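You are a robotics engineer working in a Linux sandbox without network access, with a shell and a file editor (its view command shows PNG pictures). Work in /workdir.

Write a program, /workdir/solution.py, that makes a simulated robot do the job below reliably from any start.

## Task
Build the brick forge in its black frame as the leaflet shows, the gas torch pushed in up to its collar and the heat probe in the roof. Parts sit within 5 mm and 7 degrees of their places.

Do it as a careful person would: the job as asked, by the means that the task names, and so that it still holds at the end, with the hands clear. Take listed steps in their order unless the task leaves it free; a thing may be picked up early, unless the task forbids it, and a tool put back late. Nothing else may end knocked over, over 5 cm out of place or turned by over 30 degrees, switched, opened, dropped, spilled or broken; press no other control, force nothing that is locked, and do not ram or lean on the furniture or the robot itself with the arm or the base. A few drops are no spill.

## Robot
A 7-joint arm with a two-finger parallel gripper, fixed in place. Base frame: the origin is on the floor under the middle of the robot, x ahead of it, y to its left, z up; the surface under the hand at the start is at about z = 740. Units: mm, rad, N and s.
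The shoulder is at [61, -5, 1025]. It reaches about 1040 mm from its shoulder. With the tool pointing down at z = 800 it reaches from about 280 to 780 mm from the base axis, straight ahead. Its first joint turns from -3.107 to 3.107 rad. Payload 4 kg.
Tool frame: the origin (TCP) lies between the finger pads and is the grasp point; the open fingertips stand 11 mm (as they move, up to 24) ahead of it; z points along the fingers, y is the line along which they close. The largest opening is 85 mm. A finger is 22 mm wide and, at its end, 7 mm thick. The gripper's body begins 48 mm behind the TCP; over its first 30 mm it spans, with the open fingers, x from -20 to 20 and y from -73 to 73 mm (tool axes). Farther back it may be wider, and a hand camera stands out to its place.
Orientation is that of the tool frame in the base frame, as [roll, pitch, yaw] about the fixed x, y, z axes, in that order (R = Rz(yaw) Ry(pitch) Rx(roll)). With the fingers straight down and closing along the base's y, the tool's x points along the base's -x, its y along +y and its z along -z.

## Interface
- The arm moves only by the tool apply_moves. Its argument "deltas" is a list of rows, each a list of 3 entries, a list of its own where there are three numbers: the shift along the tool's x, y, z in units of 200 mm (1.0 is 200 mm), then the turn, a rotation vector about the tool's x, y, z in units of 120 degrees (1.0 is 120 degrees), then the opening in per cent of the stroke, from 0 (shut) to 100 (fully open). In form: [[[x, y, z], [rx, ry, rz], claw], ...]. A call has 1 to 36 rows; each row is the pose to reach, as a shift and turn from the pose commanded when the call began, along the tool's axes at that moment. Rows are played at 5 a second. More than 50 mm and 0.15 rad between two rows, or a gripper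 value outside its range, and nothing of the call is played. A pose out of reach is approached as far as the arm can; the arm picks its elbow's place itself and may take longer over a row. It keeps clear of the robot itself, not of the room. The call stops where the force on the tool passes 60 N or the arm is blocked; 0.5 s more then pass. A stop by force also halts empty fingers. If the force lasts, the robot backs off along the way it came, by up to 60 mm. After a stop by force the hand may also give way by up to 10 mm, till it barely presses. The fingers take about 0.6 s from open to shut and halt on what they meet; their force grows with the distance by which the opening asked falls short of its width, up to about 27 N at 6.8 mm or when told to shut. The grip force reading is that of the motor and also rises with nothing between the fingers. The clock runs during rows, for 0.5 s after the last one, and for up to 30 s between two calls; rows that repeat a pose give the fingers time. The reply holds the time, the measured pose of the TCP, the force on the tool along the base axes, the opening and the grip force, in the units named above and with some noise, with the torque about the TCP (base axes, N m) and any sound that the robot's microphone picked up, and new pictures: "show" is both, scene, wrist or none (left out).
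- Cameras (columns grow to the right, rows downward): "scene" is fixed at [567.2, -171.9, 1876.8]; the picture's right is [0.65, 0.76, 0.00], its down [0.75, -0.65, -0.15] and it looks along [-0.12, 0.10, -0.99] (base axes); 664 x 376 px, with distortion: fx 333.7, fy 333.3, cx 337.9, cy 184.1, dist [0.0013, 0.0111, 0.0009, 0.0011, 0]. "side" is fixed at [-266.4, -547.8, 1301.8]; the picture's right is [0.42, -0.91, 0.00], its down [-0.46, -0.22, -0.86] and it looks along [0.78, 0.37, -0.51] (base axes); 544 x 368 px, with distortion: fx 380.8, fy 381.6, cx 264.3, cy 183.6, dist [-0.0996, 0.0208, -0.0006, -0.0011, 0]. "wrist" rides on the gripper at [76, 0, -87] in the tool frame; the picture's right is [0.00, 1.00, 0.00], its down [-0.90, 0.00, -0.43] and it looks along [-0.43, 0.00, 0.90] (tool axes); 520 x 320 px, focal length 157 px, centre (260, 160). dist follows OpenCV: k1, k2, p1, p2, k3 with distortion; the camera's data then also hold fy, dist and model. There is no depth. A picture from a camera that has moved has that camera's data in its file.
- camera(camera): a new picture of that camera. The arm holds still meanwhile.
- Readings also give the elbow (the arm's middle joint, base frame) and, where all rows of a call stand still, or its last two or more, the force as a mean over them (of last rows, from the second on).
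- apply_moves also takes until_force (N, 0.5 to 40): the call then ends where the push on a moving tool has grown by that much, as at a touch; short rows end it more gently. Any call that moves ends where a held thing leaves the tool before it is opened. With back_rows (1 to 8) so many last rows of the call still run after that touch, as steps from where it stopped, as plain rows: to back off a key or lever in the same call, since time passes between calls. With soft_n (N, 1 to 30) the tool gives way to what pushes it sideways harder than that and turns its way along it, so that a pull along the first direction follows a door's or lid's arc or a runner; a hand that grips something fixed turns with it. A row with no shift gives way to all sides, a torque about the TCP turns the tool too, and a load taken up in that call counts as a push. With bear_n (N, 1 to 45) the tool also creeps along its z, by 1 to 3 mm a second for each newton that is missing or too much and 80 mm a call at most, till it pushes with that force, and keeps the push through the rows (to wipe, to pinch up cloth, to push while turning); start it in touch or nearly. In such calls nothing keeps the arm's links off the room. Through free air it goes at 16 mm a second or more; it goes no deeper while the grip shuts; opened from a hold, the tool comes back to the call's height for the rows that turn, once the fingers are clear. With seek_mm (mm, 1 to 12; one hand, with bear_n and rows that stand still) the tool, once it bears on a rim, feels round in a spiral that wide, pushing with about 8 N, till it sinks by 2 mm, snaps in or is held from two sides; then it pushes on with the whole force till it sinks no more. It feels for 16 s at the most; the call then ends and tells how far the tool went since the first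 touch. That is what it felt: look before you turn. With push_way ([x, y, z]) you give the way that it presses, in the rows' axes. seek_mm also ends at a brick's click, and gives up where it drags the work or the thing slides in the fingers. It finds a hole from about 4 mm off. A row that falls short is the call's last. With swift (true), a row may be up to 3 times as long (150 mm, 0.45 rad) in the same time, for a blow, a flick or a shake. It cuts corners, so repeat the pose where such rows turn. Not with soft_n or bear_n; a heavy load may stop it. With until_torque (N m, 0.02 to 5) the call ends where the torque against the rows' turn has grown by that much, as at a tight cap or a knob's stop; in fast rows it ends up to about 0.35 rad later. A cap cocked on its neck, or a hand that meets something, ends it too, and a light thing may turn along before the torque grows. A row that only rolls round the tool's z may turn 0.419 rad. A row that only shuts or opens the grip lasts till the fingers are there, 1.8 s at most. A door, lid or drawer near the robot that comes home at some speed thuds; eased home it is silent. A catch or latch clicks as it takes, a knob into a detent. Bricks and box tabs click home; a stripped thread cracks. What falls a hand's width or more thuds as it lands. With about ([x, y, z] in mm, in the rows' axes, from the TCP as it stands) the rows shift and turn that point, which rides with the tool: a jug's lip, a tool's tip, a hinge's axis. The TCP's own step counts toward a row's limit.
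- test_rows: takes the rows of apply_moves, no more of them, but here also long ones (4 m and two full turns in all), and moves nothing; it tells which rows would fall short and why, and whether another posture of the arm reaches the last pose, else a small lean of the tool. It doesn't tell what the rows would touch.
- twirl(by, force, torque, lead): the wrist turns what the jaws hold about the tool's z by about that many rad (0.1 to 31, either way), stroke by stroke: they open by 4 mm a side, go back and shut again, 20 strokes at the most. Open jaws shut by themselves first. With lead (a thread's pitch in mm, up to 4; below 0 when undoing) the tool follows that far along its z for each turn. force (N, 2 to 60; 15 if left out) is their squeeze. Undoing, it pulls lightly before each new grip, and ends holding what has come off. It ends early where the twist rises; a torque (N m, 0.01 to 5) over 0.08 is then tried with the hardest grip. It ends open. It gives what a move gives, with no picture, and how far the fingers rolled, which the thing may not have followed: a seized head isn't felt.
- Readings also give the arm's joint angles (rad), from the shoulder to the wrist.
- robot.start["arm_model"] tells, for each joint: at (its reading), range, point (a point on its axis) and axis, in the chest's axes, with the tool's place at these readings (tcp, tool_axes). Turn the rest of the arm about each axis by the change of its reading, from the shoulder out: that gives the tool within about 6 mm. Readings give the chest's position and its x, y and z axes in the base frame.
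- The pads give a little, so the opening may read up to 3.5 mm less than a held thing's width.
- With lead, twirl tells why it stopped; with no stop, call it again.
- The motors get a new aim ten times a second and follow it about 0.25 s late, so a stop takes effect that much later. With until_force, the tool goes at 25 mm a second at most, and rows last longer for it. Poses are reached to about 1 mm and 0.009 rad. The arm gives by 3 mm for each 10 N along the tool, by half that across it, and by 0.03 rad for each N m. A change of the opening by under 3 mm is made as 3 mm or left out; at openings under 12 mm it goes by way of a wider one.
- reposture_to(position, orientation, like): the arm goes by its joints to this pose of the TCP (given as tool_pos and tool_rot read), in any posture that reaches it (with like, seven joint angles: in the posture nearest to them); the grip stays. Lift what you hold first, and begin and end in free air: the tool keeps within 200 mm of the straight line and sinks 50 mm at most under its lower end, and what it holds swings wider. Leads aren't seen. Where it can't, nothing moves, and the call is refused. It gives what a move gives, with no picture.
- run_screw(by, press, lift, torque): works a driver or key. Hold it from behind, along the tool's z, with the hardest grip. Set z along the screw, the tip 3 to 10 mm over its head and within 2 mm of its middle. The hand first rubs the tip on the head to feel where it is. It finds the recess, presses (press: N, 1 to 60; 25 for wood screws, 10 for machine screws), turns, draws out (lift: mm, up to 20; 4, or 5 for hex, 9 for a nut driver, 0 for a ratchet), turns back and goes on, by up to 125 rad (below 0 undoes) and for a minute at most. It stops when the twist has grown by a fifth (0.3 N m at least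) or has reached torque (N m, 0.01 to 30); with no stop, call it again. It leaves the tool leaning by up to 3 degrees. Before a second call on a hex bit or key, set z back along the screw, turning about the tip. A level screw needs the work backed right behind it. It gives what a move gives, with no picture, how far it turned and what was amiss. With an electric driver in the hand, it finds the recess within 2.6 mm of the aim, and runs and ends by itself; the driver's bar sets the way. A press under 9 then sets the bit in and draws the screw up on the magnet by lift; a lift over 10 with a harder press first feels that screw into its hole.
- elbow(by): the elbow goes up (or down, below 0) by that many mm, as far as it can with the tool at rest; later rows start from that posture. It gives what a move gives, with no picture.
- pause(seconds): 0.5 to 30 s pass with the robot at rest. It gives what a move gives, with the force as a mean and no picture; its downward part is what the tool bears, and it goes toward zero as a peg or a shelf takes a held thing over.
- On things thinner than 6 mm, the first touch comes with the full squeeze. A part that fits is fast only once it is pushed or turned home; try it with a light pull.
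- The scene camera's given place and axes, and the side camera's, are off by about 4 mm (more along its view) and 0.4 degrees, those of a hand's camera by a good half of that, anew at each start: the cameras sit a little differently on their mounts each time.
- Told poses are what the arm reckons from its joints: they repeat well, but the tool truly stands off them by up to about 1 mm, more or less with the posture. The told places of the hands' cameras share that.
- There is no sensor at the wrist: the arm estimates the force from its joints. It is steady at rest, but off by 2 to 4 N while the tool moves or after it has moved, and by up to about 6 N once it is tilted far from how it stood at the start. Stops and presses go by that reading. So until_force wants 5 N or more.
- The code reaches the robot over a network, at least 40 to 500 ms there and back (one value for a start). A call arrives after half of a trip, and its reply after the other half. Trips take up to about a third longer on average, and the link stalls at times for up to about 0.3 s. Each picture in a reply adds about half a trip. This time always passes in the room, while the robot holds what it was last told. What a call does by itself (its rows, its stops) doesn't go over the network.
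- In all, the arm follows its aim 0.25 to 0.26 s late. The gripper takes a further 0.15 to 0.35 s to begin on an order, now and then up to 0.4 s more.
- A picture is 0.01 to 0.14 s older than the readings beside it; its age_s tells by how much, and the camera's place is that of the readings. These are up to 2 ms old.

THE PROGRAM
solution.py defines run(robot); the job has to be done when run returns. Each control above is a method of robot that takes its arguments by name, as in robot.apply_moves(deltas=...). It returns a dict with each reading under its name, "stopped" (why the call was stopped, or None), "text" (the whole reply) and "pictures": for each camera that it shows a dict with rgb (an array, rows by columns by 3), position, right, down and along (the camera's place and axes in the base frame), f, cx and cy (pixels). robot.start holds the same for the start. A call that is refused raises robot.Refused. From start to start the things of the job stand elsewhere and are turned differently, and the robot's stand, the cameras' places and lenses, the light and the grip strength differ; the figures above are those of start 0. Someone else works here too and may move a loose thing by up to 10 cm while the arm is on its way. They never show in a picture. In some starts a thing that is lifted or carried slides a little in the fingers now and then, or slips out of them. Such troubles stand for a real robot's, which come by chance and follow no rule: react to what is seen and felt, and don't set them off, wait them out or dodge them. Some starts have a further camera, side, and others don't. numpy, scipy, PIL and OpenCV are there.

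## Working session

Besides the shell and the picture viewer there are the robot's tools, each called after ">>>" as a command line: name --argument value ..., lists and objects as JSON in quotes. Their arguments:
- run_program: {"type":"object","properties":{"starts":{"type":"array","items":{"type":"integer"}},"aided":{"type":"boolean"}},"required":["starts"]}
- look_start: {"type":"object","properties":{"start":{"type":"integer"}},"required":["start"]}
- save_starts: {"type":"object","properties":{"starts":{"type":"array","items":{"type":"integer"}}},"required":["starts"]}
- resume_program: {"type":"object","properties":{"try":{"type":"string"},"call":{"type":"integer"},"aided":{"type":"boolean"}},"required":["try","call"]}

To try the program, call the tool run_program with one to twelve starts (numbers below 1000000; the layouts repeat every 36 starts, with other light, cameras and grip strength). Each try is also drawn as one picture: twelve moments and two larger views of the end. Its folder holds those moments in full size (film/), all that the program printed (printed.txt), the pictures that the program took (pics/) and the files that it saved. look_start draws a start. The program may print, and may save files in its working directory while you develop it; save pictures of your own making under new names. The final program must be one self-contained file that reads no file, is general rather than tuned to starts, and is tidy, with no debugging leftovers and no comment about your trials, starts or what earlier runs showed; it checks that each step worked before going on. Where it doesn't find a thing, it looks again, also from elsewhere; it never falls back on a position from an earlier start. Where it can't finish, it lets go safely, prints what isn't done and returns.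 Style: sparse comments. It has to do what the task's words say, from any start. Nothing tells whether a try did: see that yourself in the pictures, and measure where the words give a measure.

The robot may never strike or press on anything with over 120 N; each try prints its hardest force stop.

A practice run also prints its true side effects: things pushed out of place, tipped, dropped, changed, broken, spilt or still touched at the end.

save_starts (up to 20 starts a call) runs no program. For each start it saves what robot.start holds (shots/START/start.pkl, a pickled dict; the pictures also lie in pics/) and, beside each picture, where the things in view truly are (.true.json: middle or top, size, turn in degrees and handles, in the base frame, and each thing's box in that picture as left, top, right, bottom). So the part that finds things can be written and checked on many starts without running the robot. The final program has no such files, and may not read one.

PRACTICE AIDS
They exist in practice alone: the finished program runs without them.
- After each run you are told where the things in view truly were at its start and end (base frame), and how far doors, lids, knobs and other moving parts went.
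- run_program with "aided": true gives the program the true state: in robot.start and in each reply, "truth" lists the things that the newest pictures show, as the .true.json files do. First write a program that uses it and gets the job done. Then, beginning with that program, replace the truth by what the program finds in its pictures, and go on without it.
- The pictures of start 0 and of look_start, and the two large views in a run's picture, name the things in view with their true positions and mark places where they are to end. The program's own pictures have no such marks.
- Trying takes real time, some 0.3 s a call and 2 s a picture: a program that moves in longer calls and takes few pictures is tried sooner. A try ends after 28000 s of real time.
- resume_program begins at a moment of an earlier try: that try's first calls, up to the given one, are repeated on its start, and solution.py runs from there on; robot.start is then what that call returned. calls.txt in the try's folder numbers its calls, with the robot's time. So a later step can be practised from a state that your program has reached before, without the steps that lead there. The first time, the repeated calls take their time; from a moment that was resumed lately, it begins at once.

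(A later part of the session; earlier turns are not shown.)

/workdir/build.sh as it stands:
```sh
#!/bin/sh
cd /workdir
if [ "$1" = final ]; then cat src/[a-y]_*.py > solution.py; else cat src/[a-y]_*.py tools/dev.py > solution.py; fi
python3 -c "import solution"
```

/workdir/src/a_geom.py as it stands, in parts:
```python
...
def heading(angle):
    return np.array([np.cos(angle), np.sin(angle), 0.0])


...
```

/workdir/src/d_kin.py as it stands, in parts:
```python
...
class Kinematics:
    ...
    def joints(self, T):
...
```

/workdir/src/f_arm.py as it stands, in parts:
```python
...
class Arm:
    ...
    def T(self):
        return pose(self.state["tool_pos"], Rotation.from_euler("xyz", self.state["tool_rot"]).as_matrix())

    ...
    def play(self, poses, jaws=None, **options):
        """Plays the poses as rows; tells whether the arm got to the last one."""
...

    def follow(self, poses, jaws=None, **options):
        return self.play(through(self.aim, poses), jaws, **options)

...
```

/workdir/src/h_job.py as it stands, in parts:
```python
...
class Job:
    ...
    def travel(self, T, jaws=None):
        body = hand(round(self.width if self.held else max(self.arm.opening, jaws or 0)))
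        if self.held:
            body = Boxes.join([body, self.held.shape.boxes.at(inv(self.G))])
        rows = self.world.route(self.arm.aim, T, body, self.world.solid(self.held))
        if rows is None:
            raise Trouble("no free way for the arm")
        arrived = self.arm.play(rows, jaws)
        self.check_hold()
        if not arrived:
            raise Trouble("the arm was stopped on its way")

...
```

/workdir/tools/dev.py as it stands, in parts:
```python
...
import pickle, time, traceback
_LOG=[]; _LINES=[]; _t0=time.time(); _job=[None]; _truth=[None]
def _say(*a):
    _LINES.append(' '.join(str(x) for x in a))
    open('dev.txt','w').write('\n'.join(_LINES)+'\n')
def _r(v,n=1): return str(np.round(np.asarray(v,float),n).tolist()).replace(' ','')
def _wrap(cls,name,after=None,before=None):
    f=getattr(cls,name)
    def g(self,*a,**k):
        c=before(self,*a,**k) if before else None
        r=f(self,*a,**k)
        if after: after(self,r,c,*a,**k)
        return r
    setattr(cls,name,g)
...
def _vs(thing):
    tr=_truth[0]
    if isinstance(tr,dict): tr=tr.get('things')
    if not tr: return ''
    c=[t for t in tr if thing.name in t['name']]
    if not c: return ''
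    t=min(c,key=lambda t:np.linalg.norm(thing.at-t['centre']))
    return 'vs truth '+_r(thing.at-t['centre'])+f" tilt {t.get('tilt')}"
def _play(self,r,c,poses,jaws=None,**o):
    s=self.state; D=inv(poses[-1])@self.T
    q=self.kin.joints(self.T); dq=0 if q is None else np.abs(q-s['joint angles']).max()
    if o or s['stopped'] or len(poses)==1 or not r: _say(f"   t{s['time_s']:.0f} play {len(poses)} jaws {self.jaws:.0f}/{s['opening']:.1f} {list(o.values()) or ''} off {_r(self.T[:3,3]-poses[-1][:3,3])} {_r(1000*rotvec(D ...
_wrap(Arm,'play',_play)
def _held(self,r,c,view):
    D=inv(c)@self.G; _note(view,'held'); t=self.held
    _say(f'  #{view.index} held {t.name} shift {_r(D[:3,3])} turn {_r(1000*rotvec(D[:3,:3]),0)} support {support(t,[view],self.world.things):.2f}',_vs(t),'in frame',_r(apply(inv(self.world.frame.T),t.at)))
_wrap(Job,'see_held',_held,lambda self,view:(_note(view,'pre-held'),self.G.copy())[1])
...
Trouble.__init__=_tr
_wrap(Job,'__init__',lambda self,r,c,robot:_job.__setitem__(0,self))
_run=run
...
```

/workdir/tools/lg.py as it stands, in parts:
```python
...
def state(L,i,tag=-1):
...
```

```bash
cd /workdir; grep -v "play 1 jaws.*  off.*\]  $" runs/012_start0/dev.txt | cut -c1-170 | grep -v "^STOCK" | awk 'NR>1' | sed 's/support/s/; s/vs truth/tr/; s/ in frame / f/' | head -170
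```

```text
MOVE hearth slab -> aside cost 0.6 width 55.0 open 81 G [0.0,0.0,11.0] z [0.0,-0.0,-1.0] real 51
  #8 confirm hearth slab [731.8,-149.9,751.0] moved [-1.3,-0.3,-0.0] s 0.84 colour 0.98 tr [-1.2,0.1,-0.0] tilt 0
   t57 play 7 jaws 81/81.2 [8] off [-0.1,0.2,-0.7] [2.0,-0.0,-5.0] F [1.0,-0.0,-0.0]  
  #9 held hearth slab shift [0.2,0.2,-0.5] turn [2.0,-5.0,-0.0] s 0.78 tr [-1.2,-0.5,-0.1] tilt 0 f[97.9,151.3,109.9]
  #10 held hearth slab shift [-0.2,0.4,-0.7] turn [2.0,12.0,-2.0] s 0.78 tr [-0.8,0.9,-1.1] tilt 0 f[-125.9,-532.0,110.9]
   t72 play 1 jaws 0/54.8 [6] off [-0.0,0.2,0.5] [-1.0,0.0,4.0] F [0.0,-1.0,-1.0]  
MOVE heat probe -> aside cost 0.2 width 28 open 36 G [-43.0,-0.0,13.0] z [-0.21,-0.26,-0.94] real 84
  #11 confirm heat probe [662.3,-235.3,750.1] moved [-0.6,-0.0,-0.3] s 0.94 colour 0.76 tr [0.3,-0.3,0.1] tilt 82
   t91 play 8 jaws 36/35.6 [8] off [-0.6,-0.3,-0.3] [-3.0,-2.0,2.0] F [2.0,1.0,1.0]  
  #12 held heat probe shift [0.9,0.1,-2.1] turn [-1.0,8.0,-3.0] s 0.90 tr [-1.0,-2.4,-1.0] tilt 82 f[109.3,39.9,110.0]
  #13 held heat probe shift [0.9,-0.2,0.1] turn [1.0,-6.0,2.0] s 0.83 tr [-1.9,-2.6,-1.8] tilt 81 f[-172.0,241.9,110.2]
   t103 play 1 jaws 0/27.6 [6] off [-0.1,0.2,0.3] [2.0,-0.0,-3.0] F [1.0,0.0,2.0]  
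MOVE hearth slab -> hearth slab cost 0.9 width 55.0 open 81 G [0.0,0.0,17.0] z [0.0,0.0,-1.0] real 116
  #14 confirm hearth slab [91.1,-475.3,751.0] moved [0.5,-0.8,-0.0] s 0.94 colour 0.91 tr [0.1,-0.3,-0.0] tilt 0
   t121 play 7 jaws 81/81.2 [8] off [-0.3,0.4,-0.8] [-1.0,-2.0,-5.0] F [0.0,-1.0,1.0]  
  #15 held hearth slab shift [-0.7,0.5,0.0] turn [1.0,-0.0,3.0] s 0.88 tr [0.6,-0.2,-0.2] tilt 0 f[-124.1,-531.8,110.8]
   t133 play 2 jaws 0/54.8 [9] off [0.1,-0.3,-1.0] [4.0,0.0,0.0] F [0.0,1.0,-4.0]  
  #16 held hearth slab shift [-0.3,-0.5,-0.2] turn [-1.0,11.0,-6.0] s 0.85 tr [0.6,-0.1,-1.2] tilt 0 f[-3.6,-0.6,71.8]
  #16 forge [0.36,-0.07,-0.02] 0.4
   t136 play 5 jaws 0/54.8 [9] off [0.3,-0.3,0.6] [-1.0,-10.0,-0.0] F [0.0,-0.0,0.0]  
  #17 held hearth slab shift [-0.1,0.1,-0.3] turn [-1.0,2.0,2.0] s 0.92 tr [0.4,-0.2,-0.9] tilt 0 f[0.9,0.0,24.1]
  #17 ERROR hearth slab mean [0.9,0.0,-0.9] max [1.1,0.2,1.7] tr [0.4,-0.2,-0.9] tilt 0
  #18 ERROR hearth slab mean [0.9,-0.1,-0.7] max [1.3,0.6,1.9] tr [0.3,-0.3,-0.8] tilt 0
MOVE wall brick -> plain wall cost 0.4 width 32.0 open 58 G [0.0,0.0,33.0] z [0.0,0.0,-1.0] real 152
  #19 confirm wall brick [536.2,-13.6,778.0] moved [0.3,-0.1,0.0] s 0.90 colour 0.98 tr [1.2,0.4,0.0] tilt 0
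   t148 play 4 jaws 50/50.4 [8] off [-0.5,0.7,-0.5] [-2.0,1.0,-2.0] F [0.0,-1.0,2.0]  
  #20 held wall brick shift [-0.3,0.3,0.5] turn [3.0,-0.0,-1.0] s 0.85 tr [0.5,-0.4,0.8] tilt 0 f[-136.8,109.5,137.8]
   t158 play 2 jaws 0/32.0 [9] off [0.0,0.6,-0.8] [2.0,0.0,-1.0] F [1.0,-1.0,-2.0]  
  #21 held wall brick shift [0.3,0.4,0.3] turn [5.0,-5.0,1.0] s 0.82 tr [0.2,-0.6,-0.0] tilt 0 f[-4.6,29.3,93.0]
  #21 forge [-0.13,0.03,-0.0] -0.3
   t162 play 6 jaws 0/32.0 [9] off [-0.3,0.4,2.3] [-2.0,-2.0,-2.0] F [-0.0,-1.0,-2.0] stopped in row 6: the force on the tool changed by as much a 
  #22 held wall brick shift [0.2,-0.1,-0.2] turn [-1.0,-0.0,0.0] s 0.85 tr [0.7,-0.2,0.4] tilt 0 f[-0.2,45.4,58.4]
  #22 ERROR plain wall mean [-0.2,0.9,0.9] max [0.3,1.2,1.0] tr [0.7,-0.2,0.4] tilt 0
  #23 ERROR plain wall mean [0.1,1.0,0.8] max [0.1,1.0,0.8] tr [1.0,-0.3,0.2] tilt 0
MOVE wall brick -> drilled wall cost 0.4 width 32.0 open 58 G [0.0,0.0,33.0] z [-0.0,-0.0,-1.0] real 180
  #24 confirm wall brick [739.3,125.0,778.0] moved [-0.2,-0.3,0.0] s 0.95 colour 0.98 tr [0.3,0.0,0.0] tilt 0
   t173 play 4 jaws 58/58.0 [8] off [1.0,-0.5,0.5] [-2.0,-4.0,4.0] F [1.0,-1.0,1.0]  
  #25 held wall brick shift [-0.4,0.6,0.5] turn [7.0,-1.0,4.0] s 0.92 tr [0.2,0.4,1.2] tilt 0 f[-90.2,351.0,138.2]
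   t185 play 2 jaws 0/32.0 [9] off [-0.1,0.3,-0.3] [1.0,3.0,6.0] F [0.0,-1.0,-2.0]  
  #26 held wall brick shift [-0.6,-0.2,0.3] turn [-2.0,-1.0,0.0] s 0.92 tr [0.0,0.0,1.5] tilt 0 f[-3.6,-28.4,93.5]
  #26 forge [-0.17,-0.21,-0.01] 0.1
   t189 play 6 jaws 0/32.0 [9] off [0.3,0.2,2.8] [1.0,3.0,6.0] F [-1.0,0.0,4.0]  
  #27 held wall brick shift [-0.1,0.2,-0.1] turn [2.0,6.0,-0.0] s 0.90 tr [0.0,0.3,1.0] tilt 0 f[0.6,-45.0,59.0]
  #27 ERROR drilled wall mean [0.6,-0.5,1.5] max [0.8,1.0,1.8] tr [0.0,0.3,1.0] tilt 0
  #28 ERROR drilled wall mean [0.8,-0.4,1.5] max [1.0,0.9,1.6] tr [0.3,-0.8,1.0] tilt 0
MOVE back brick -> back brick cost 0.6 width 32.0 open 58 G [0.0,0.0,33.0] z [-0.0,0.0,-1.0] real 216
  #29 confirm back brick [416.2,-110.3,769.8] moved [0.4,-0.2,0.0] s 0.94 colour 0.98 tr [0.2,-0.3,-0.2] tilt 0
   t202 play 5 jaws 58/58.0 [8] off [-0.2,0.5,-0.3] [-0.0,-2.0,3.0] F [0.0,-0.0,1.0]  
  #30 held back brick shift [-0.1,0.4,0.0] turn [4.0,-6.0,5.0] s 0.92 tr [0.8,-0.4,-0.4] tilt 0 f[-153.2,-44.3,129.7]
   t211 play 1 jaws 0/32.0 [9] off [-0.7,-0.5,-0.6] [3.0,-1.0,6.0] F [0.0,-1.0,-0.0]  
  #31 held back brick shift [0.1,-0.1,0.6] turn [-2.0,-1.0,-0.0] s 0.86 tr [0.0,-0.1,0.7] tilt 1 f[53.9,-0.7,133.8]
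  #31 forge [-0.07,0.18,0.02] 0.7
   t215 play 6 jaws 0/32.0 [9] off [-0.4,-0.6,1.7] [5.0,2.0,7.0] F [-1.0,-1.0,3.0]  
  #32 held back brick shift [0.0,0.0,-0.3] turn [-0.0,2.0,-0.0] s 0.82 tr [1.1,0.3,-0.1] tilt 1 f[60.8,-0.6,66.0]
  #32 ERROR back brick mean [0.8,-0.6,0.2] max [1.1,0.7,0.3] tr [1.1,0.3,-0.1] tilt 1
  #33 ERROR back brick mean [1.2,-1.4,0.3] max [1.5,1.6,0.5] tr [-0.2,-0.5,0.0] tilt 0
MOVE roof brick -> back roof brick cost 0.6 width 48.0 open 74 G [0.0,0.0,17.0] z [-0.0,0.0,-1.0] real 244
  #34 confirm roof brick [198.0,-390.2,756.0] moved [-0.1,0.3,0.0] s 0.87 colour 0.98 tr [0.0,0.8,0.0] tilt 0
   t231 play 6 jaws 74/74.0 [8] off [-0.0,0.5,-1.3] [-4.0,-2.0,1.0] F [0.0,-0.0,1.0]  
  #35 held roof brick shift [1.0,-0.3,1.5] turn [-2.0,-4.0,5.0] s 0.94 tr [0.0,-0.1,0.2] tilt 0 f[-110.2,-396.8,116.2]
   t240 play 1 jaws 0/48.0 [9] off [0.2,-0.0,-0.5] [-2.0,6.0,5.0] F [0.0,-1.0,-0.0]  
  #36 held roof brick shift [-0.0,-0.1,-0.1] turn [1.0,1.0,-2.0] s 0.84 tr [0.8,-0.2,-0.1] tilt 0 f[48.3,0.3,136.9]
  #36 forge [0.09,0.02,-0.01] -0.5
   t248 play 31 jaws 0/48.0 [9] off [-0.5,0.2,1.6] [-0.0,-1.0,2.0] F [-3.0,1.0,3.0]  
  #37 held roof brick shift [0.3,0.5,-0.3] turn [2.0,9.0,-2.0] s 0.86 tr [0.2,0.3,-0.4] tilt 0 f[53.0,0.3,111.6]
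  #37 ERROR back roof brick mean [1.0,0.3,0.1] max [1.3,0.5,0.8] tr [0.2,0.3,-0.4] tilt 0
  #38 ERROR back roof brick mean [1.3,0.0,0.3] max [1.3,0.2,1.0] tr [0.2,-0.0,-0.2] tilt 0
MOVE roof brick -> front roof brick cost 0.5 width 48.0 open 74 G [0.0,-1.0,9.0] z [0.07,0.1,-0.99] real 281
  #39 confirm roof brick [789.5,25.1,756.0] moved [-0.5,0.0,0.0] s 0.94 colour 0.98 tr [0.5,0.1,0.0] tilt 0
   t265 play 7 jaws 74/74.4 [8] off [1.3,-0.5,0.5] [-4.0,2.0,2.0] F [1.0,-1.0,-1.0]  
  #40 held roof brick shift [0.0,-0.1,-0.7] turn [-1.0,-5.0,3.0] s 0.81 tr [0.9,0.3,0.0] tilt 0 f[16.0,315.3,116.1]
   t275 play 1 jaws 0/48.0 [9] off [1.0,0.6,0.1] [-2.0,4.0,4.0] F [0.0,-1.0,-1.0]  
  #41 held roof brick shift [0.1,-0.3,0.4] turn [-1.0,0.0,-0.0] s 0.86 tr [0.7,-0.1,0.0] tilt 0 f[-47.5,1.0,138.0]
  #41 forge [-0.16,0.22,0.02] 1.3
   t278 play 5 jaws 0/48.0 [9] off [1.2,-0.4,1.8] [-5.0,4.0,6.0] F [0.0,-0.0,2.0]  
  #42 held roof brick shift [0.1,0.1,0.1] turn [0.0,3.0,2.0] s 0.83 tr [0.1,0.0,0.2] tilt 0 f[-52.0,0.5,112.2]
  #42 ERROR front roof brick mean [-0.0,0.5,0.7] max [0.4,0.6,0.9] tr [0.1,0.0,0.2] tilt 0
  #43 ERROR front roof brick mean [-0.1,1.0,0.8] max [0.4,1.1,1.0] tr [0.4,0.4,0.3] tilt 0
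MOVE drilled roof brick -> drilled roof brick cost 0.9 width 52.0 open 78 G [0.0,0.0,33.0] z [-0.0,0.0,-1.0] real 313
  #44 confirm drilled roof brick [426.4,-471.5,766.0] moved [0.0,-0.2,0.0] s 0.95 colour 0.91 tr [0.4,-0.5,0.0] tilt 0
   t292 play 4 jaws 78/78.4 [8] off [-0.6,0.4,-0.6] [4.0,2.0,1.0] F [1.0,-1.0,0.0]  
  #45 held drilled roof brick shift [-0.3,-0.5,1.2] turn [-3.0,-6.0,-1.0] s 0.92 tr [0.3,-0.3,0.1] tilt 0 f[109.2,-292.5,127.1]
   t305 play 1 jaws 0/52.0 [9] off [-0.8,0.2,-0.4] [-0.0,-1.0,0.0] F [1.0,0.0,-2.0]  
  #46 held drilled roof brick shift [0.7,0.6,0.8] turn [3.0,-0.0,0.0] s 0.89 tr [0.7,0.3,0.8] tilt 0 f[-0.2,0.3,163.9]
  #46 forge [-0.08,-0.2,-0.0] 0.0
   t308 play 4 jaws 0/52.0 [9] off [-0.2,-0.6,2.7] [-3.0,1.0,1.0] F [-1.0,0.0,4.0]  
  #47 held drilled roof brick shift [0.2,0.3,-0.2] turn [0.0,-2.0,2.0] s 0.92 tr [0.4,0.2,0.7] tilt 0 f[0.4,-0.5,122.7]
  #47 ERROR drilled roof brick mean [0.4,-0.5,1.2] max [0.6,0.6,1.5] tr [0.4,0.2,0.7] tilt 0
  #48 ERROR drilled roof brick mean [0.4,-0.4,1.1] max [0.5,0.5,1.4] tr [0.4,0.3,0.6] tilt 0
MOVE gas torch -> gas torch cost 0.2 width 21 open 47 G [27.0,0.0,11.0] z [-0.04,-0.18,-0.98] real 355
  #49 confirm gas torch [389.0,-312.8,760.7] moved [-0.6,-0.1,0.2] s 0.84 colour 0.92 tr [0.0,-0.8,1.7] tilt 2
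   t329 play 7 jaws 47/47.2 [8] off [0.2,0.6,-0.7] [-3.0,2.0,1.0] F [-0.0,-1.0,-0.0]  
  #50 held gas torch shift [0.2,-0.4,0.3] turn [1.0,19.0,3.0] s 0.72 tr [-0.3,-0.6,2.0] tilt 2 f[-29.4,-206.5,122.0]
   t344 play 2 jaws 0/20.8 [9] off [-0.2,0.7,-0.6] [2.0,-2.0,4.0] F [-1.0,-1.0,-4.0]  
  #51 held gas torch shift [0.2,0.6,-0.5] turn [0.0,22.0,0.0] s 0.73 tr [0.4,0.6,0.2] tilt 2 f[0.7,-157.9,80.3]
  #51 forge [0.08,0.08,0.01] 0.4
   t349 play 4 jaws 0/20.8 [9] off [-1.1,-1.1,0.0] [3.0,-3.0,4.0] F [-4.0,-4.0,-4.0]  
  #52 held gas torch shift [0.4,0.0,0.2] turn [-0.0,-3.0,-1.0] s 0.74 tr [0.7,-0.3,0.8] tilt 1 f[0.7,-120.8,58.8]
  #52 ERROR gas torch mean [-0.1,0.1,0.8] max [0.6,0.1,0.8] tr [0.7,-0.3,0.8] tilt 1
  #53 ERROR gas torch mean [-0.3,0.1,0.8] max [0.7,0.1,1.5] tr [0.6,-0.1,0.8] tilt 1
MOVE heat probe -> heat probe cost 1.1 width 28 open 54 G [-47.0,-0.0,16.0] z [-0.15,-0.5,-0.85] real 404
  #54 confirm heat probe [606.5,107.4,749.8] moved [1.0,1.6,-0.6] s 0.94 colour 0.85 tr [0.5,-1.6,-0.2] tilt 82
  #55 confirm heat probe [605.8,107.3,749.2] moved [-0.7,-0.1,-0.5] s 0.94 colour 0.88 tr [-0.2,-1.7,-0.8] tilt 82
   t371 play 7 jaws 36/36.4 [8] off [1.2,0.1,0.1] [4.0,-1.0,4.0] F [0.0,1.0,2.0]  
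  #56 held heat probe shift [0.9,-0.4,-0.1] turn [-3.0,-9.0,-3.0] s 0.79 tr [0.2,-1.7,-1.0] tilt 82 f[-171.2,243.6,112.0]
   t382 play 1 jaws 0/27.6 [9] off [-0.8,0.1,-0.3] [-3.0,2.0,1.0] F [-1.0,1.0,1.0]  
  #57 held heat probe shift [0.6,0.7,-0.7] turn [4.0,7.0,5.0] s 0.83 tr [0.1,-0.6,-2.2] tilt 0 f[-0.0,-0.7,202.8]
  #57 forge [-0.03,-0.18,-0.0] -0.4
   t392 play 24 jaws 0/27.6 [9] off [-0.2,0.3,-0.3] [-5.0,5.0,-1.0] F [-2.0,-4.0,1.0]  
  #58 held heat probe shift [-0.6,-0.1,0.7] turn [-1.0,-25.0,-1.0] s 0.78 tr [1.4,0.7,-1.2] tilt 1 f[0.7,0.7,127.8]
  #58 ERROR heat probe mean [0.3,1.1,-0.2] max [1.0,2.3,0.2] tr [1.4,0.7,-1.2] tilt 1
  #59 ERROR heat probe mean [0.6,1.1,-0.3] max [1.2,2.3,0.3] tr [1.6,0.5,-0.3] tilt 0
MOVE door brick -> left door cost 0.7 width 40.0 open 66 G [-2.0,0.0,43.0] z [0.05,0.11,-0.99] real 449
  #60 confirm door brick [309.4,-222.5,781.0] moved [0.2,0.3,0.0] s 0.95 colour 0.98 tr [0.4,0.5,0.0] tilt 0
   t409 play 4 jaws 66/66.4 [8] off [-0.4,-0.2,-1.2] [3.0,-4.0,-2.0] F [-0.0,-0.0,2.0]  
  #61 held door brick shift [-1.1,0.4,0.6] turn [5.0,-2.0,1.0] s 0.90 tr [1.0,0.5,-0.0] tilt 0 f[-149.6,-198.9,141.0]
   t427 play 3 jaws 0/40.0 [9] off [0.2,0.2,-0.1] [-1.0,1.0,6.0] F [-1.0,0.0,-1.0]  
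  #62 held door brick shift [-0.2,-0.4,1.1] turn [-2.0,-3.0,-2.0] s 0.92 tr [-0.5,-0.3,-0.1] tilt 0 f[-104.5,41.2,85.9]
  #62 forge [-0.41,0.13,-0.11] 0.6
   t430 play 4 jaws 0/40.0 [9] off [0.7,0.0,1.7] [-1.0,-2.0,8.0] F [0.0,-1.0,3.0]  
  #63 held door brick shift [0.3,0.2,-0.2] turn [-1.0,5.0,1.0] s 0.91 tr [0.3,-0.5,0.1] tilt 0 f[-95.5,40.9,55.3]
  #63 ERROR left door mean [1.5,0.4,0.3] max [1.9,0.5,0.4] tr [0.3,-0.5,0.1] tilt 0
  #64 ERROR left door mean [1.4,0.3,0.3] max [1.7,0.6,0.6] tr [0.2,-0.5,0.2] tilt 0
MOVE door brick -> right door cost 0.7 width 40.0 open 66 G [-2.0,0.0,43.0] z [0.09,0.08,-0.99] real 486
  #65 confirm door brick [248.5,-266.2,781.0] moved [-0.4,-0.2,-0.0] s 0.95 colour 0.98 tr [0.5,-0.2,-0.0] tilt 0
   t452 play 4 jaws 66/66.4 [8] off [-0.2,1.1,-0.8] [2.0,-2.0,2.0] F [-1.0,-1.0,-0.0]  
  #66 held door brick shift [-0.4,0.1,0.6] turn [1.0,-4.0,1.0] s 0.86 tr [0.4,0.2,-0.1] tilt 0 f[-162.4,-273.1,141.1]
   t457 play 42 jaws 0/40.0  off [-203.5,-128.2,2.2] [-187.0,-1.0,-1516.0] F [-0.0,0.0,-4.0]  
TROUBLE the arm was stopped on its way
  #67 held door brick shift [0.8,0.1,-0.0] turn [-2.0,-2.0,0.0] s 0.81 tr [0.8,0.5,-0.3] tilt 0 f[-88.5,-495.5,140.8]
   t465 play 1 jaws 0/40.0 [6] off [1.8,-0.4,1.4] [3.0,0.0,-3.0] F [-1.0,-0.0,2.0]  
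   t471 play 10 jaws 85/85.2  off [17.0,-4.5,-44.4] [-70.0,-88.0,-1068.0] F [0.0,-2.0,1.0]  
TROUBLE the arm was stopped on its way
   t472 play 4 jaws 85/85.2  off [-1.8,1.4,-22.5] [8.0,-1.0,-10.0] F [0.0,-1.0,-2.0]  
   t473 play 9 jaws 85/85.2  off [16.3,-3.0,-22.0] [-63.0,-93.0,-1072.0] F [1.0,-1.0,-1.0]  
TROUBLE the arm was stopped on its way
   t474 play 4 jaws 85/85.2  off [-0.6,0.7,-32.8] [1.0,1.0,-9.0] F [-1.0,-1.0,-2.0]  
   t475 play 9 jaws 85/85.2  off [17.3,-3.9,-9.9] [-56.0,-86.0,-1075.0] F [0.0,-2.0,-2.0]  
TROUBLE the arm was stopped on its way
   t477 play 4 jaws 85/85.2  off [-0.6,0.5,-34.4] [6.0,0.0,-10.0] F [-0.0,-2.0,-2.0]  
   t478 play 9 jaws 85/85.2  off [17.1,-3.8,0.7] [-50.0,-90.0,-1078.0] F [2.0,-2.0,-1.0]  
TROUBLE the arm was stopped on its way
   t479 play 4 jaws 85/85.2  off [-1.3,0.9,-34.4] [0.0,0.0,0.0] F [1.0,-1.0,-3.0]  
   t480 play 9 jaws 85/85.2  off [16.9,-4.2,10.8] [-50.0,-90.0,-1081.0] F [1.0,-0.0,-2.0]  
TROUBLE the arm was stopped on its way
   t481 play 4 jaws 85/85.2  off [-1.0,1.2,-34.0] [9.0,7.0,-2.0] F [-0.0,-1.0,-2.0]  
   t482 play 9 jaws 85/85.2  off [16.9,-3.7,21.0] [-38.0,-89.0,-1086.0] F [0.0,-1.0,-1.0]  
TROUBLE the arm was stopped on its way
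TROUBLE the right door could not be placed
   t482 play 2 jaws 85/85.2  off [-0.3,0.8,-49.0] [0.0,0.0,0.0] F [-1.0,-1.0,-2.0]  
TROUBLE the arm was stopped on its way
Traceback (most recent call last):
  File "solution.py", line 1649, in run
    try: _run(robot)
         ~~~~^^^^^^^
  File "solution.py", line 1585, in run
    job.withdraw()
    ~~~~~~~~~~~~^^
  File "solution.py", line 1576, in withdraw
    self.travel(self.world.raised(self.arm.aim, body, 280, 480))
    ~~~~~~~~~~~^^^^^^^^^^^^^^^^^^^^^^^^^^^^^^^^^^^^^^^^^^^^^^^^^
  File "solution.py", line 1435, in travel
    raise Trouble("the arm was stopped on its way")
<run_path>.Trouble: the arm was stopped on its way

END real 534
```

View /workdir/runs/012_start0/film.png

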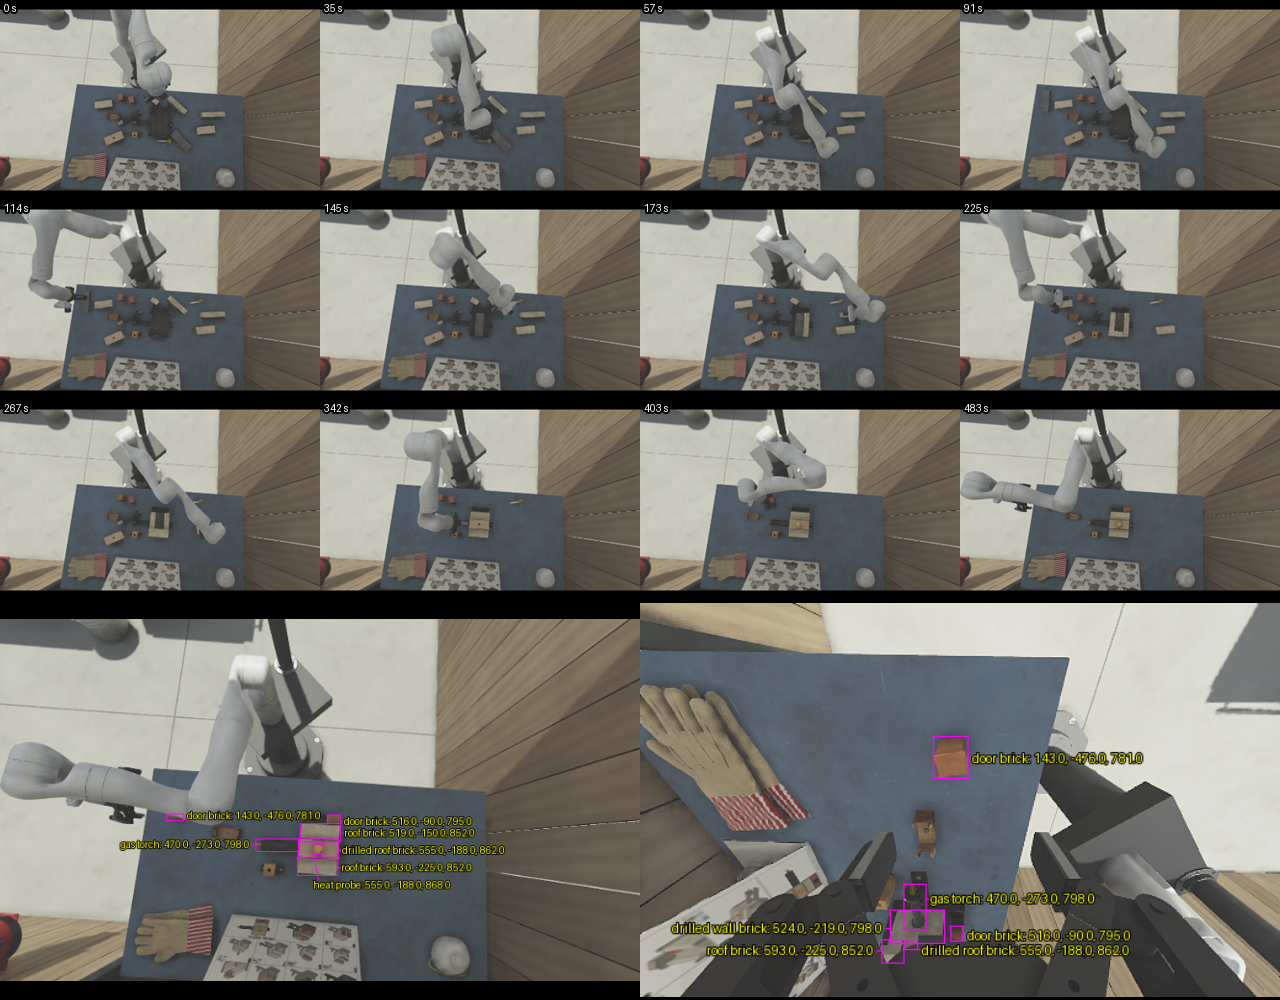

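```bash
cd /workdir; python3 - <<'E'
p='src/f_arm.py'; s=open(p).read()
s=s.replace('''    def follow(self''','''    def cruise(self, poses, jaws=None):
        """Plays a long way in stretches, and raises the elbow again wherever it has swung out to the side."""
        for stretch in np.array_split(poses, -(-len(poses) // 12)):
            if not self.play(list(stretch), jaws):
                return False
            q, elbow = self.kin.joints(self.T), self.state["elbow"] - self.kin.shoulder
            if q is not None and abs(elbow @ heading(q[0] + np.pi / 2)) > 70:
                self.state = self.robot.elbow(by=max(0, self.kin.upper * np.cos(q[1]) - elbow[2]) + 15)
        return True

    def follow(self''')
open(p,'w').write(s)
p='src/h_job.py'; s=open(p).read()
s=s.replace('arrived = self.arm.play(rows, jaws)','arrived = self.arm.cruise(rows, jaws)')
open(p,'w').write(s)
p='tools/dev.py'; s=open(p).read()
s=s.replace("    if o or s['stopped'] or len(poses)==1 or not r:","""    lat=0 if q is None else (s['elbow']-self.kin.shoulder)@heading(q[0]+np.pi/2)
    if ELBOW and len(poses)>3: _say(f"   t{s['time_s']:.0f} rows {len(poses)} lat {lat:.0f} dq {dq:.2f} off {_r(self.T[:3,3]-poses[-1][:3,3])}")
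    if s['stopped'] or not r or abs(np.array(s['ft_force'])).max()>6:""")
s=s.replace("_LOG=[];","ELBOW=True; _LOG=[];")
s=s.replace("_wrap(Job,'__init__',lambda self,r,c,robot:_job.__setitem__(0,self))","""def _setup(self,r,c,robot):
    _job[0]=self; f=robot.elbow
    def elbow(by):
        a=self.arm.T; r=f(by=by); self.arm.state=r; q=self.kin.joints(self.arm.T)
        if ELBOW: _say(f"   t{r['time_s']:.0f} ELBOW by {by:.0f} lat {(r['elbow']-self.kin.shoulder)@heading(q[0]+np.pi/2):.0f} moved {_r(self.arm.T[:3,3]-a[:3,3])}",r['stopped'] or '',r['text'][:100].replace('\\n',' '))
        return r
    robot.elbow=elbow
_wrap(Job,'__init__',_setup)""")
open(p,'w').write(s)
E
./build.sh
```

```text
(no output)
```

>>> run_program --starts '[5]' --aided true

```text
start 5: the program ran to its end; ended at 554 s after 234 calls; force stops 0; side effects: none; picture: runs/013_start5/film.png
truly, at the start (base frame, mm): hearth slab middle [304.0, 58.0, 751.0], turned 19.0 degrees; plain wall brick middle [515.0, 507.0, 778.0], turned 97.0 degrees; drilled wall brick middle [479.0, 322.0, 778.0], turned -75.0 degrees; back brick middle [603.0, 235.0, 770.0], turned -17.0 degrees; roof brick middle [341.0, 481.0, 756.0], turned 69.0 degrees; door brick middle [595.0, 168.0, 781.0], turned 25.0 degrees; roof brick middle [325.0, -304.0, 756.0], turned 18.0 degrees; door brick middle [290.0, -180.0, 781.0], turned 68.0 degrees; drilled roof brick middle [334.0, -72.0, 766.0], turned -4.0 degrees; gas torch middle [445.0, -215.0, 776.0], turned -90.0 degrees; heat probe middle [580.0, -194.0, 750.0], turned 48.0 degrees; leaflet middle [777.0, 148.0, 873.0], turned -93.0 degrees
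truly, at the end (base frame, mm): hearth slab middle [472.0, 109.0, 770.0], turned 90.0 degrees; plain wall brick middle [515.0, 507.0, 778.0], turned 97.0 degrees; drilled wall brick middle [479.0, 322.0, 778.0], turned -75.0 degrees; back brick middle [603.0, 235.0, 770.0], turned -17.0 degrees; roof brick middle [341.0, 481.0, 756.0], turned 69.0 degrees; door brick middle [595.0, 168.0, 781.0], turned 25.0 degrees; roof brick middle [325.0, -304.0, 756.0], turned 18.0 degrees; door brick middle [290.0, -180.0, 781.0], turned 68.0 degrees; drilled roof brick middle [334.0, -72.0, 766.0], turned -4.0 degrees; gas torch middle [445.0, -215.0, 776.0], turned -90.0 degrees; heat probe middle [580.0, -194.0, 750.0], turned 48.0 degrees
hearth slab: the hearth slab has slipped out of the fingers
hearth slab: the hearth slab is not in sight
hearth slab: the hearth slab is not in sight
hearth slab: the hearth slab is not in sight
hearth slab: the hearth slab is not in sight
hearth slab: the hearth slab is not in sight
hearth slab: the hearth slab is not in sight
stopped: the hearth slab could not be placed
not done: hearth slab, plain wall, drilled wall, back brick, back roof brick, front roof brick, drilled roof brick, gas torch, heat probe, left door, right door
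```

```bash
cd /workdir; cat > tools/show.sh <<'E'
#!/bin/sh
d=$(ls -d /workdir/runs/$1* | tail -1)
cut -c1-190 $d/dev.txt | sed 's/support/s/; s/vs truth/tr/; s/ in frame / f/; s/\.0\([],]\)/\1/g'
E
chmod +x tools/show.sh; tools/show.sh 013 | head -48; cd tools; python3 lg.py 013 "[9,10,11,12]" 1.4
```

```text
   t14 rows 9 lat -27 dq 0.31 off [0.3,-0.7,-0.1]
   t17 rows 9 lat -48 dq 0.60 off [-0.1,-1.1,-0.7]
   t20 rows 4 lat -37 dq 0.47 off [-0.1,-0.2,-0.1]
   t23 rows 8 lat -10 dq 0.06 off [-0.5,-0.2,-1]
STOCK True wall[479,322,778] wall[515,506,777] dril[334,-71,766] roof[341,481,756] roof[325,-304,756] hear[304,58,751] door[595,168,780] door[290,-179,780] back[603,234,769] heat[579,-193,75
   t38 rows 11 lat -5 dq 0.01 off [0.3,-1,-0.5]
   t42 rows 7 lat -28 dq 0.19 off [0.5,0.2,-0.7]
   t44 rows 7 lat -54 dq 0.43 off [0.1,-0.1,0.3]
   t47 rows 7 lat -85 dq 0.63 off [-0.1,0.1,0.3]
   t50 ELBOW by 26 lat -25 moved [0.1,0.3,-0.2]  time_s: 49.5 tool_pos: [447.1, 64.7, 908.1] tool_rot: [3.138, 0, 1.098] ft_force: [-3, -0.6, -1.
   t52 rows 7 lat -54 dq 0.39 off [0.2,0.3,0]
FRAME [475.3,110.4,740] 0.02 moved [-0.1,0.1,-0] mount [0.2,0.4,0.6,1.1,3.1,1.8]
MOVE hearth slab -> hearth slab cost 2.6 width 55.0 open 67 G [-9,0,21] z [-0.08,0.22,-0.97] real 53
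   t59 rows 9 lat -23 dq 0.15 off [0.1,0.5,-0.3]
   t61 rows 8 lat 0 dq 0.06 off [-0.2,0.3,-0.1]
   t64 rows 8 lat 20 dq 0.27 off [-0.1,0.4,-0.2]
  #8 confirm hearth slab [303.6,59.1,751] moved [-0.6,0.9,-0] s 0.73 colour 0.98 tr [-0.4,1.1,-0] tilt 0
   t72 rows 7 lat 2 dq 0.06 off [-0.4,0.1,-0.4]
   t77 rows 8 lat 18 dq 0.29 off [0.1,0.3,0]
  #9 held hearth slab shift [-1.4,0.5,-0.9] turn [-3,6,-8] s 0.88 tr [0.6,0.6,-1.1] tilt 0 f[-170.7,-51.7,109.9]
   t80 rows 7 lat 15 dq 0.18 off [0.1,0.3,-0.6]
   t82 rows 6 lat 3 dq 0.05 off [0.6,-0.2,-0]
  #10 held hearth slab shift [-0.6,-0.3,0.8] turn [-1,5,3] s 0.92 tr [-0.2,0.3,-0.3] tilt 0 f[-3.5,-0,72.8]
  #10 forge [0.11,-0.03,-0.05] 0.7
   t89 rows 5 lat 6 dq 0.07 off [1,1.1,20.8]
   t89 play 5 jaws 0/0.0 [9] off [1,1.1,20.8] [4,4,-1] F [-2,2,4] stopped in row 4: the held thing left the tool; the commande 
TROUBLE the hearth slab has slipped out of the fingers
   t90 rows 5 lat 6 dq 0.07 off [-1.2,-0.2,-34.8]
   t90 play 5 jaws 0/0.0  off [-1.2,-0.2,-34.8] [-5,-6,2] F [-2,-1,-2] stopped in row 3: the held thing left the tool; the commande 
   t92 rows 7 lat 42 dq 0.33 off [-0.2,-0.2,0.1]
   t95 rows 7 lat 63 dq 0.58 off [-0.3,-0.1,-0.5]
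   t98 rows 8 lat 34 dq 0.33 off [0.2,-0.5,0.1]
   t100 rows 8 lat 5 dq 0.09 off [0.2,0.4,-0.5]
   t104 rows 8 lat -20 dq 0.12 off [0.1,-0.2,-0]
   t106 rows 8 lat -49 dq 0.36 off [0.2,0.3,0.5]
   t110 rows 10 lat -11 dq 0.06 off [0.4,-0.4,0.1]
   t112 rows 10 lat 7 dq 0.21 off [-1.2,-0.4,0]
   t116 rows 8 lat -19 dq 0.20 off [-0.5,0.7,-0.7]
   t118 rows 4 lat -29 dq 0.35 off [-0.3,-0,-0.2]
   t122 rows 9 lat -7 dq 0.02 off [-0.3,-0.1,0.5]
   t126 rows 9 lat 13 dq 0.31 off [-0.8,0.3,0.1]
STOCK False wall[479,322,778] wall[515,506,778] dril[334,-71,766] roof[341,481,756] roof[325,-304,756] door[595,168,781] door[290,-179,780] back[603,235,769] heat[579,-193,751] gas [445,-214
   t136 rows 4 lat 7 dq 0.41 off [-0.3,-0.4,-0.9]
   t139 rows 8 lat 19 dq 0.22 off [0.4,0.2,-0.2]
   t142 rows 8 lat -5 dq 0.03 off [-0.5,0.6,-0.4]
   t146 rows 8 lat -23 dq 0.15 off [0.3,-0.8,0.2]
   t150 rows 8 lat -20 dq 0.40 off [0.8,0.2,0.4]
STOCK False wall[479,322,778] wall[515,506,778] dril[334,-71,766] roof[341,481,756] roof[325,-304,756] door[595,168,781] door[290,-179,780] back[603,235,769] heat[579,-193,751] gas [445,-214
```

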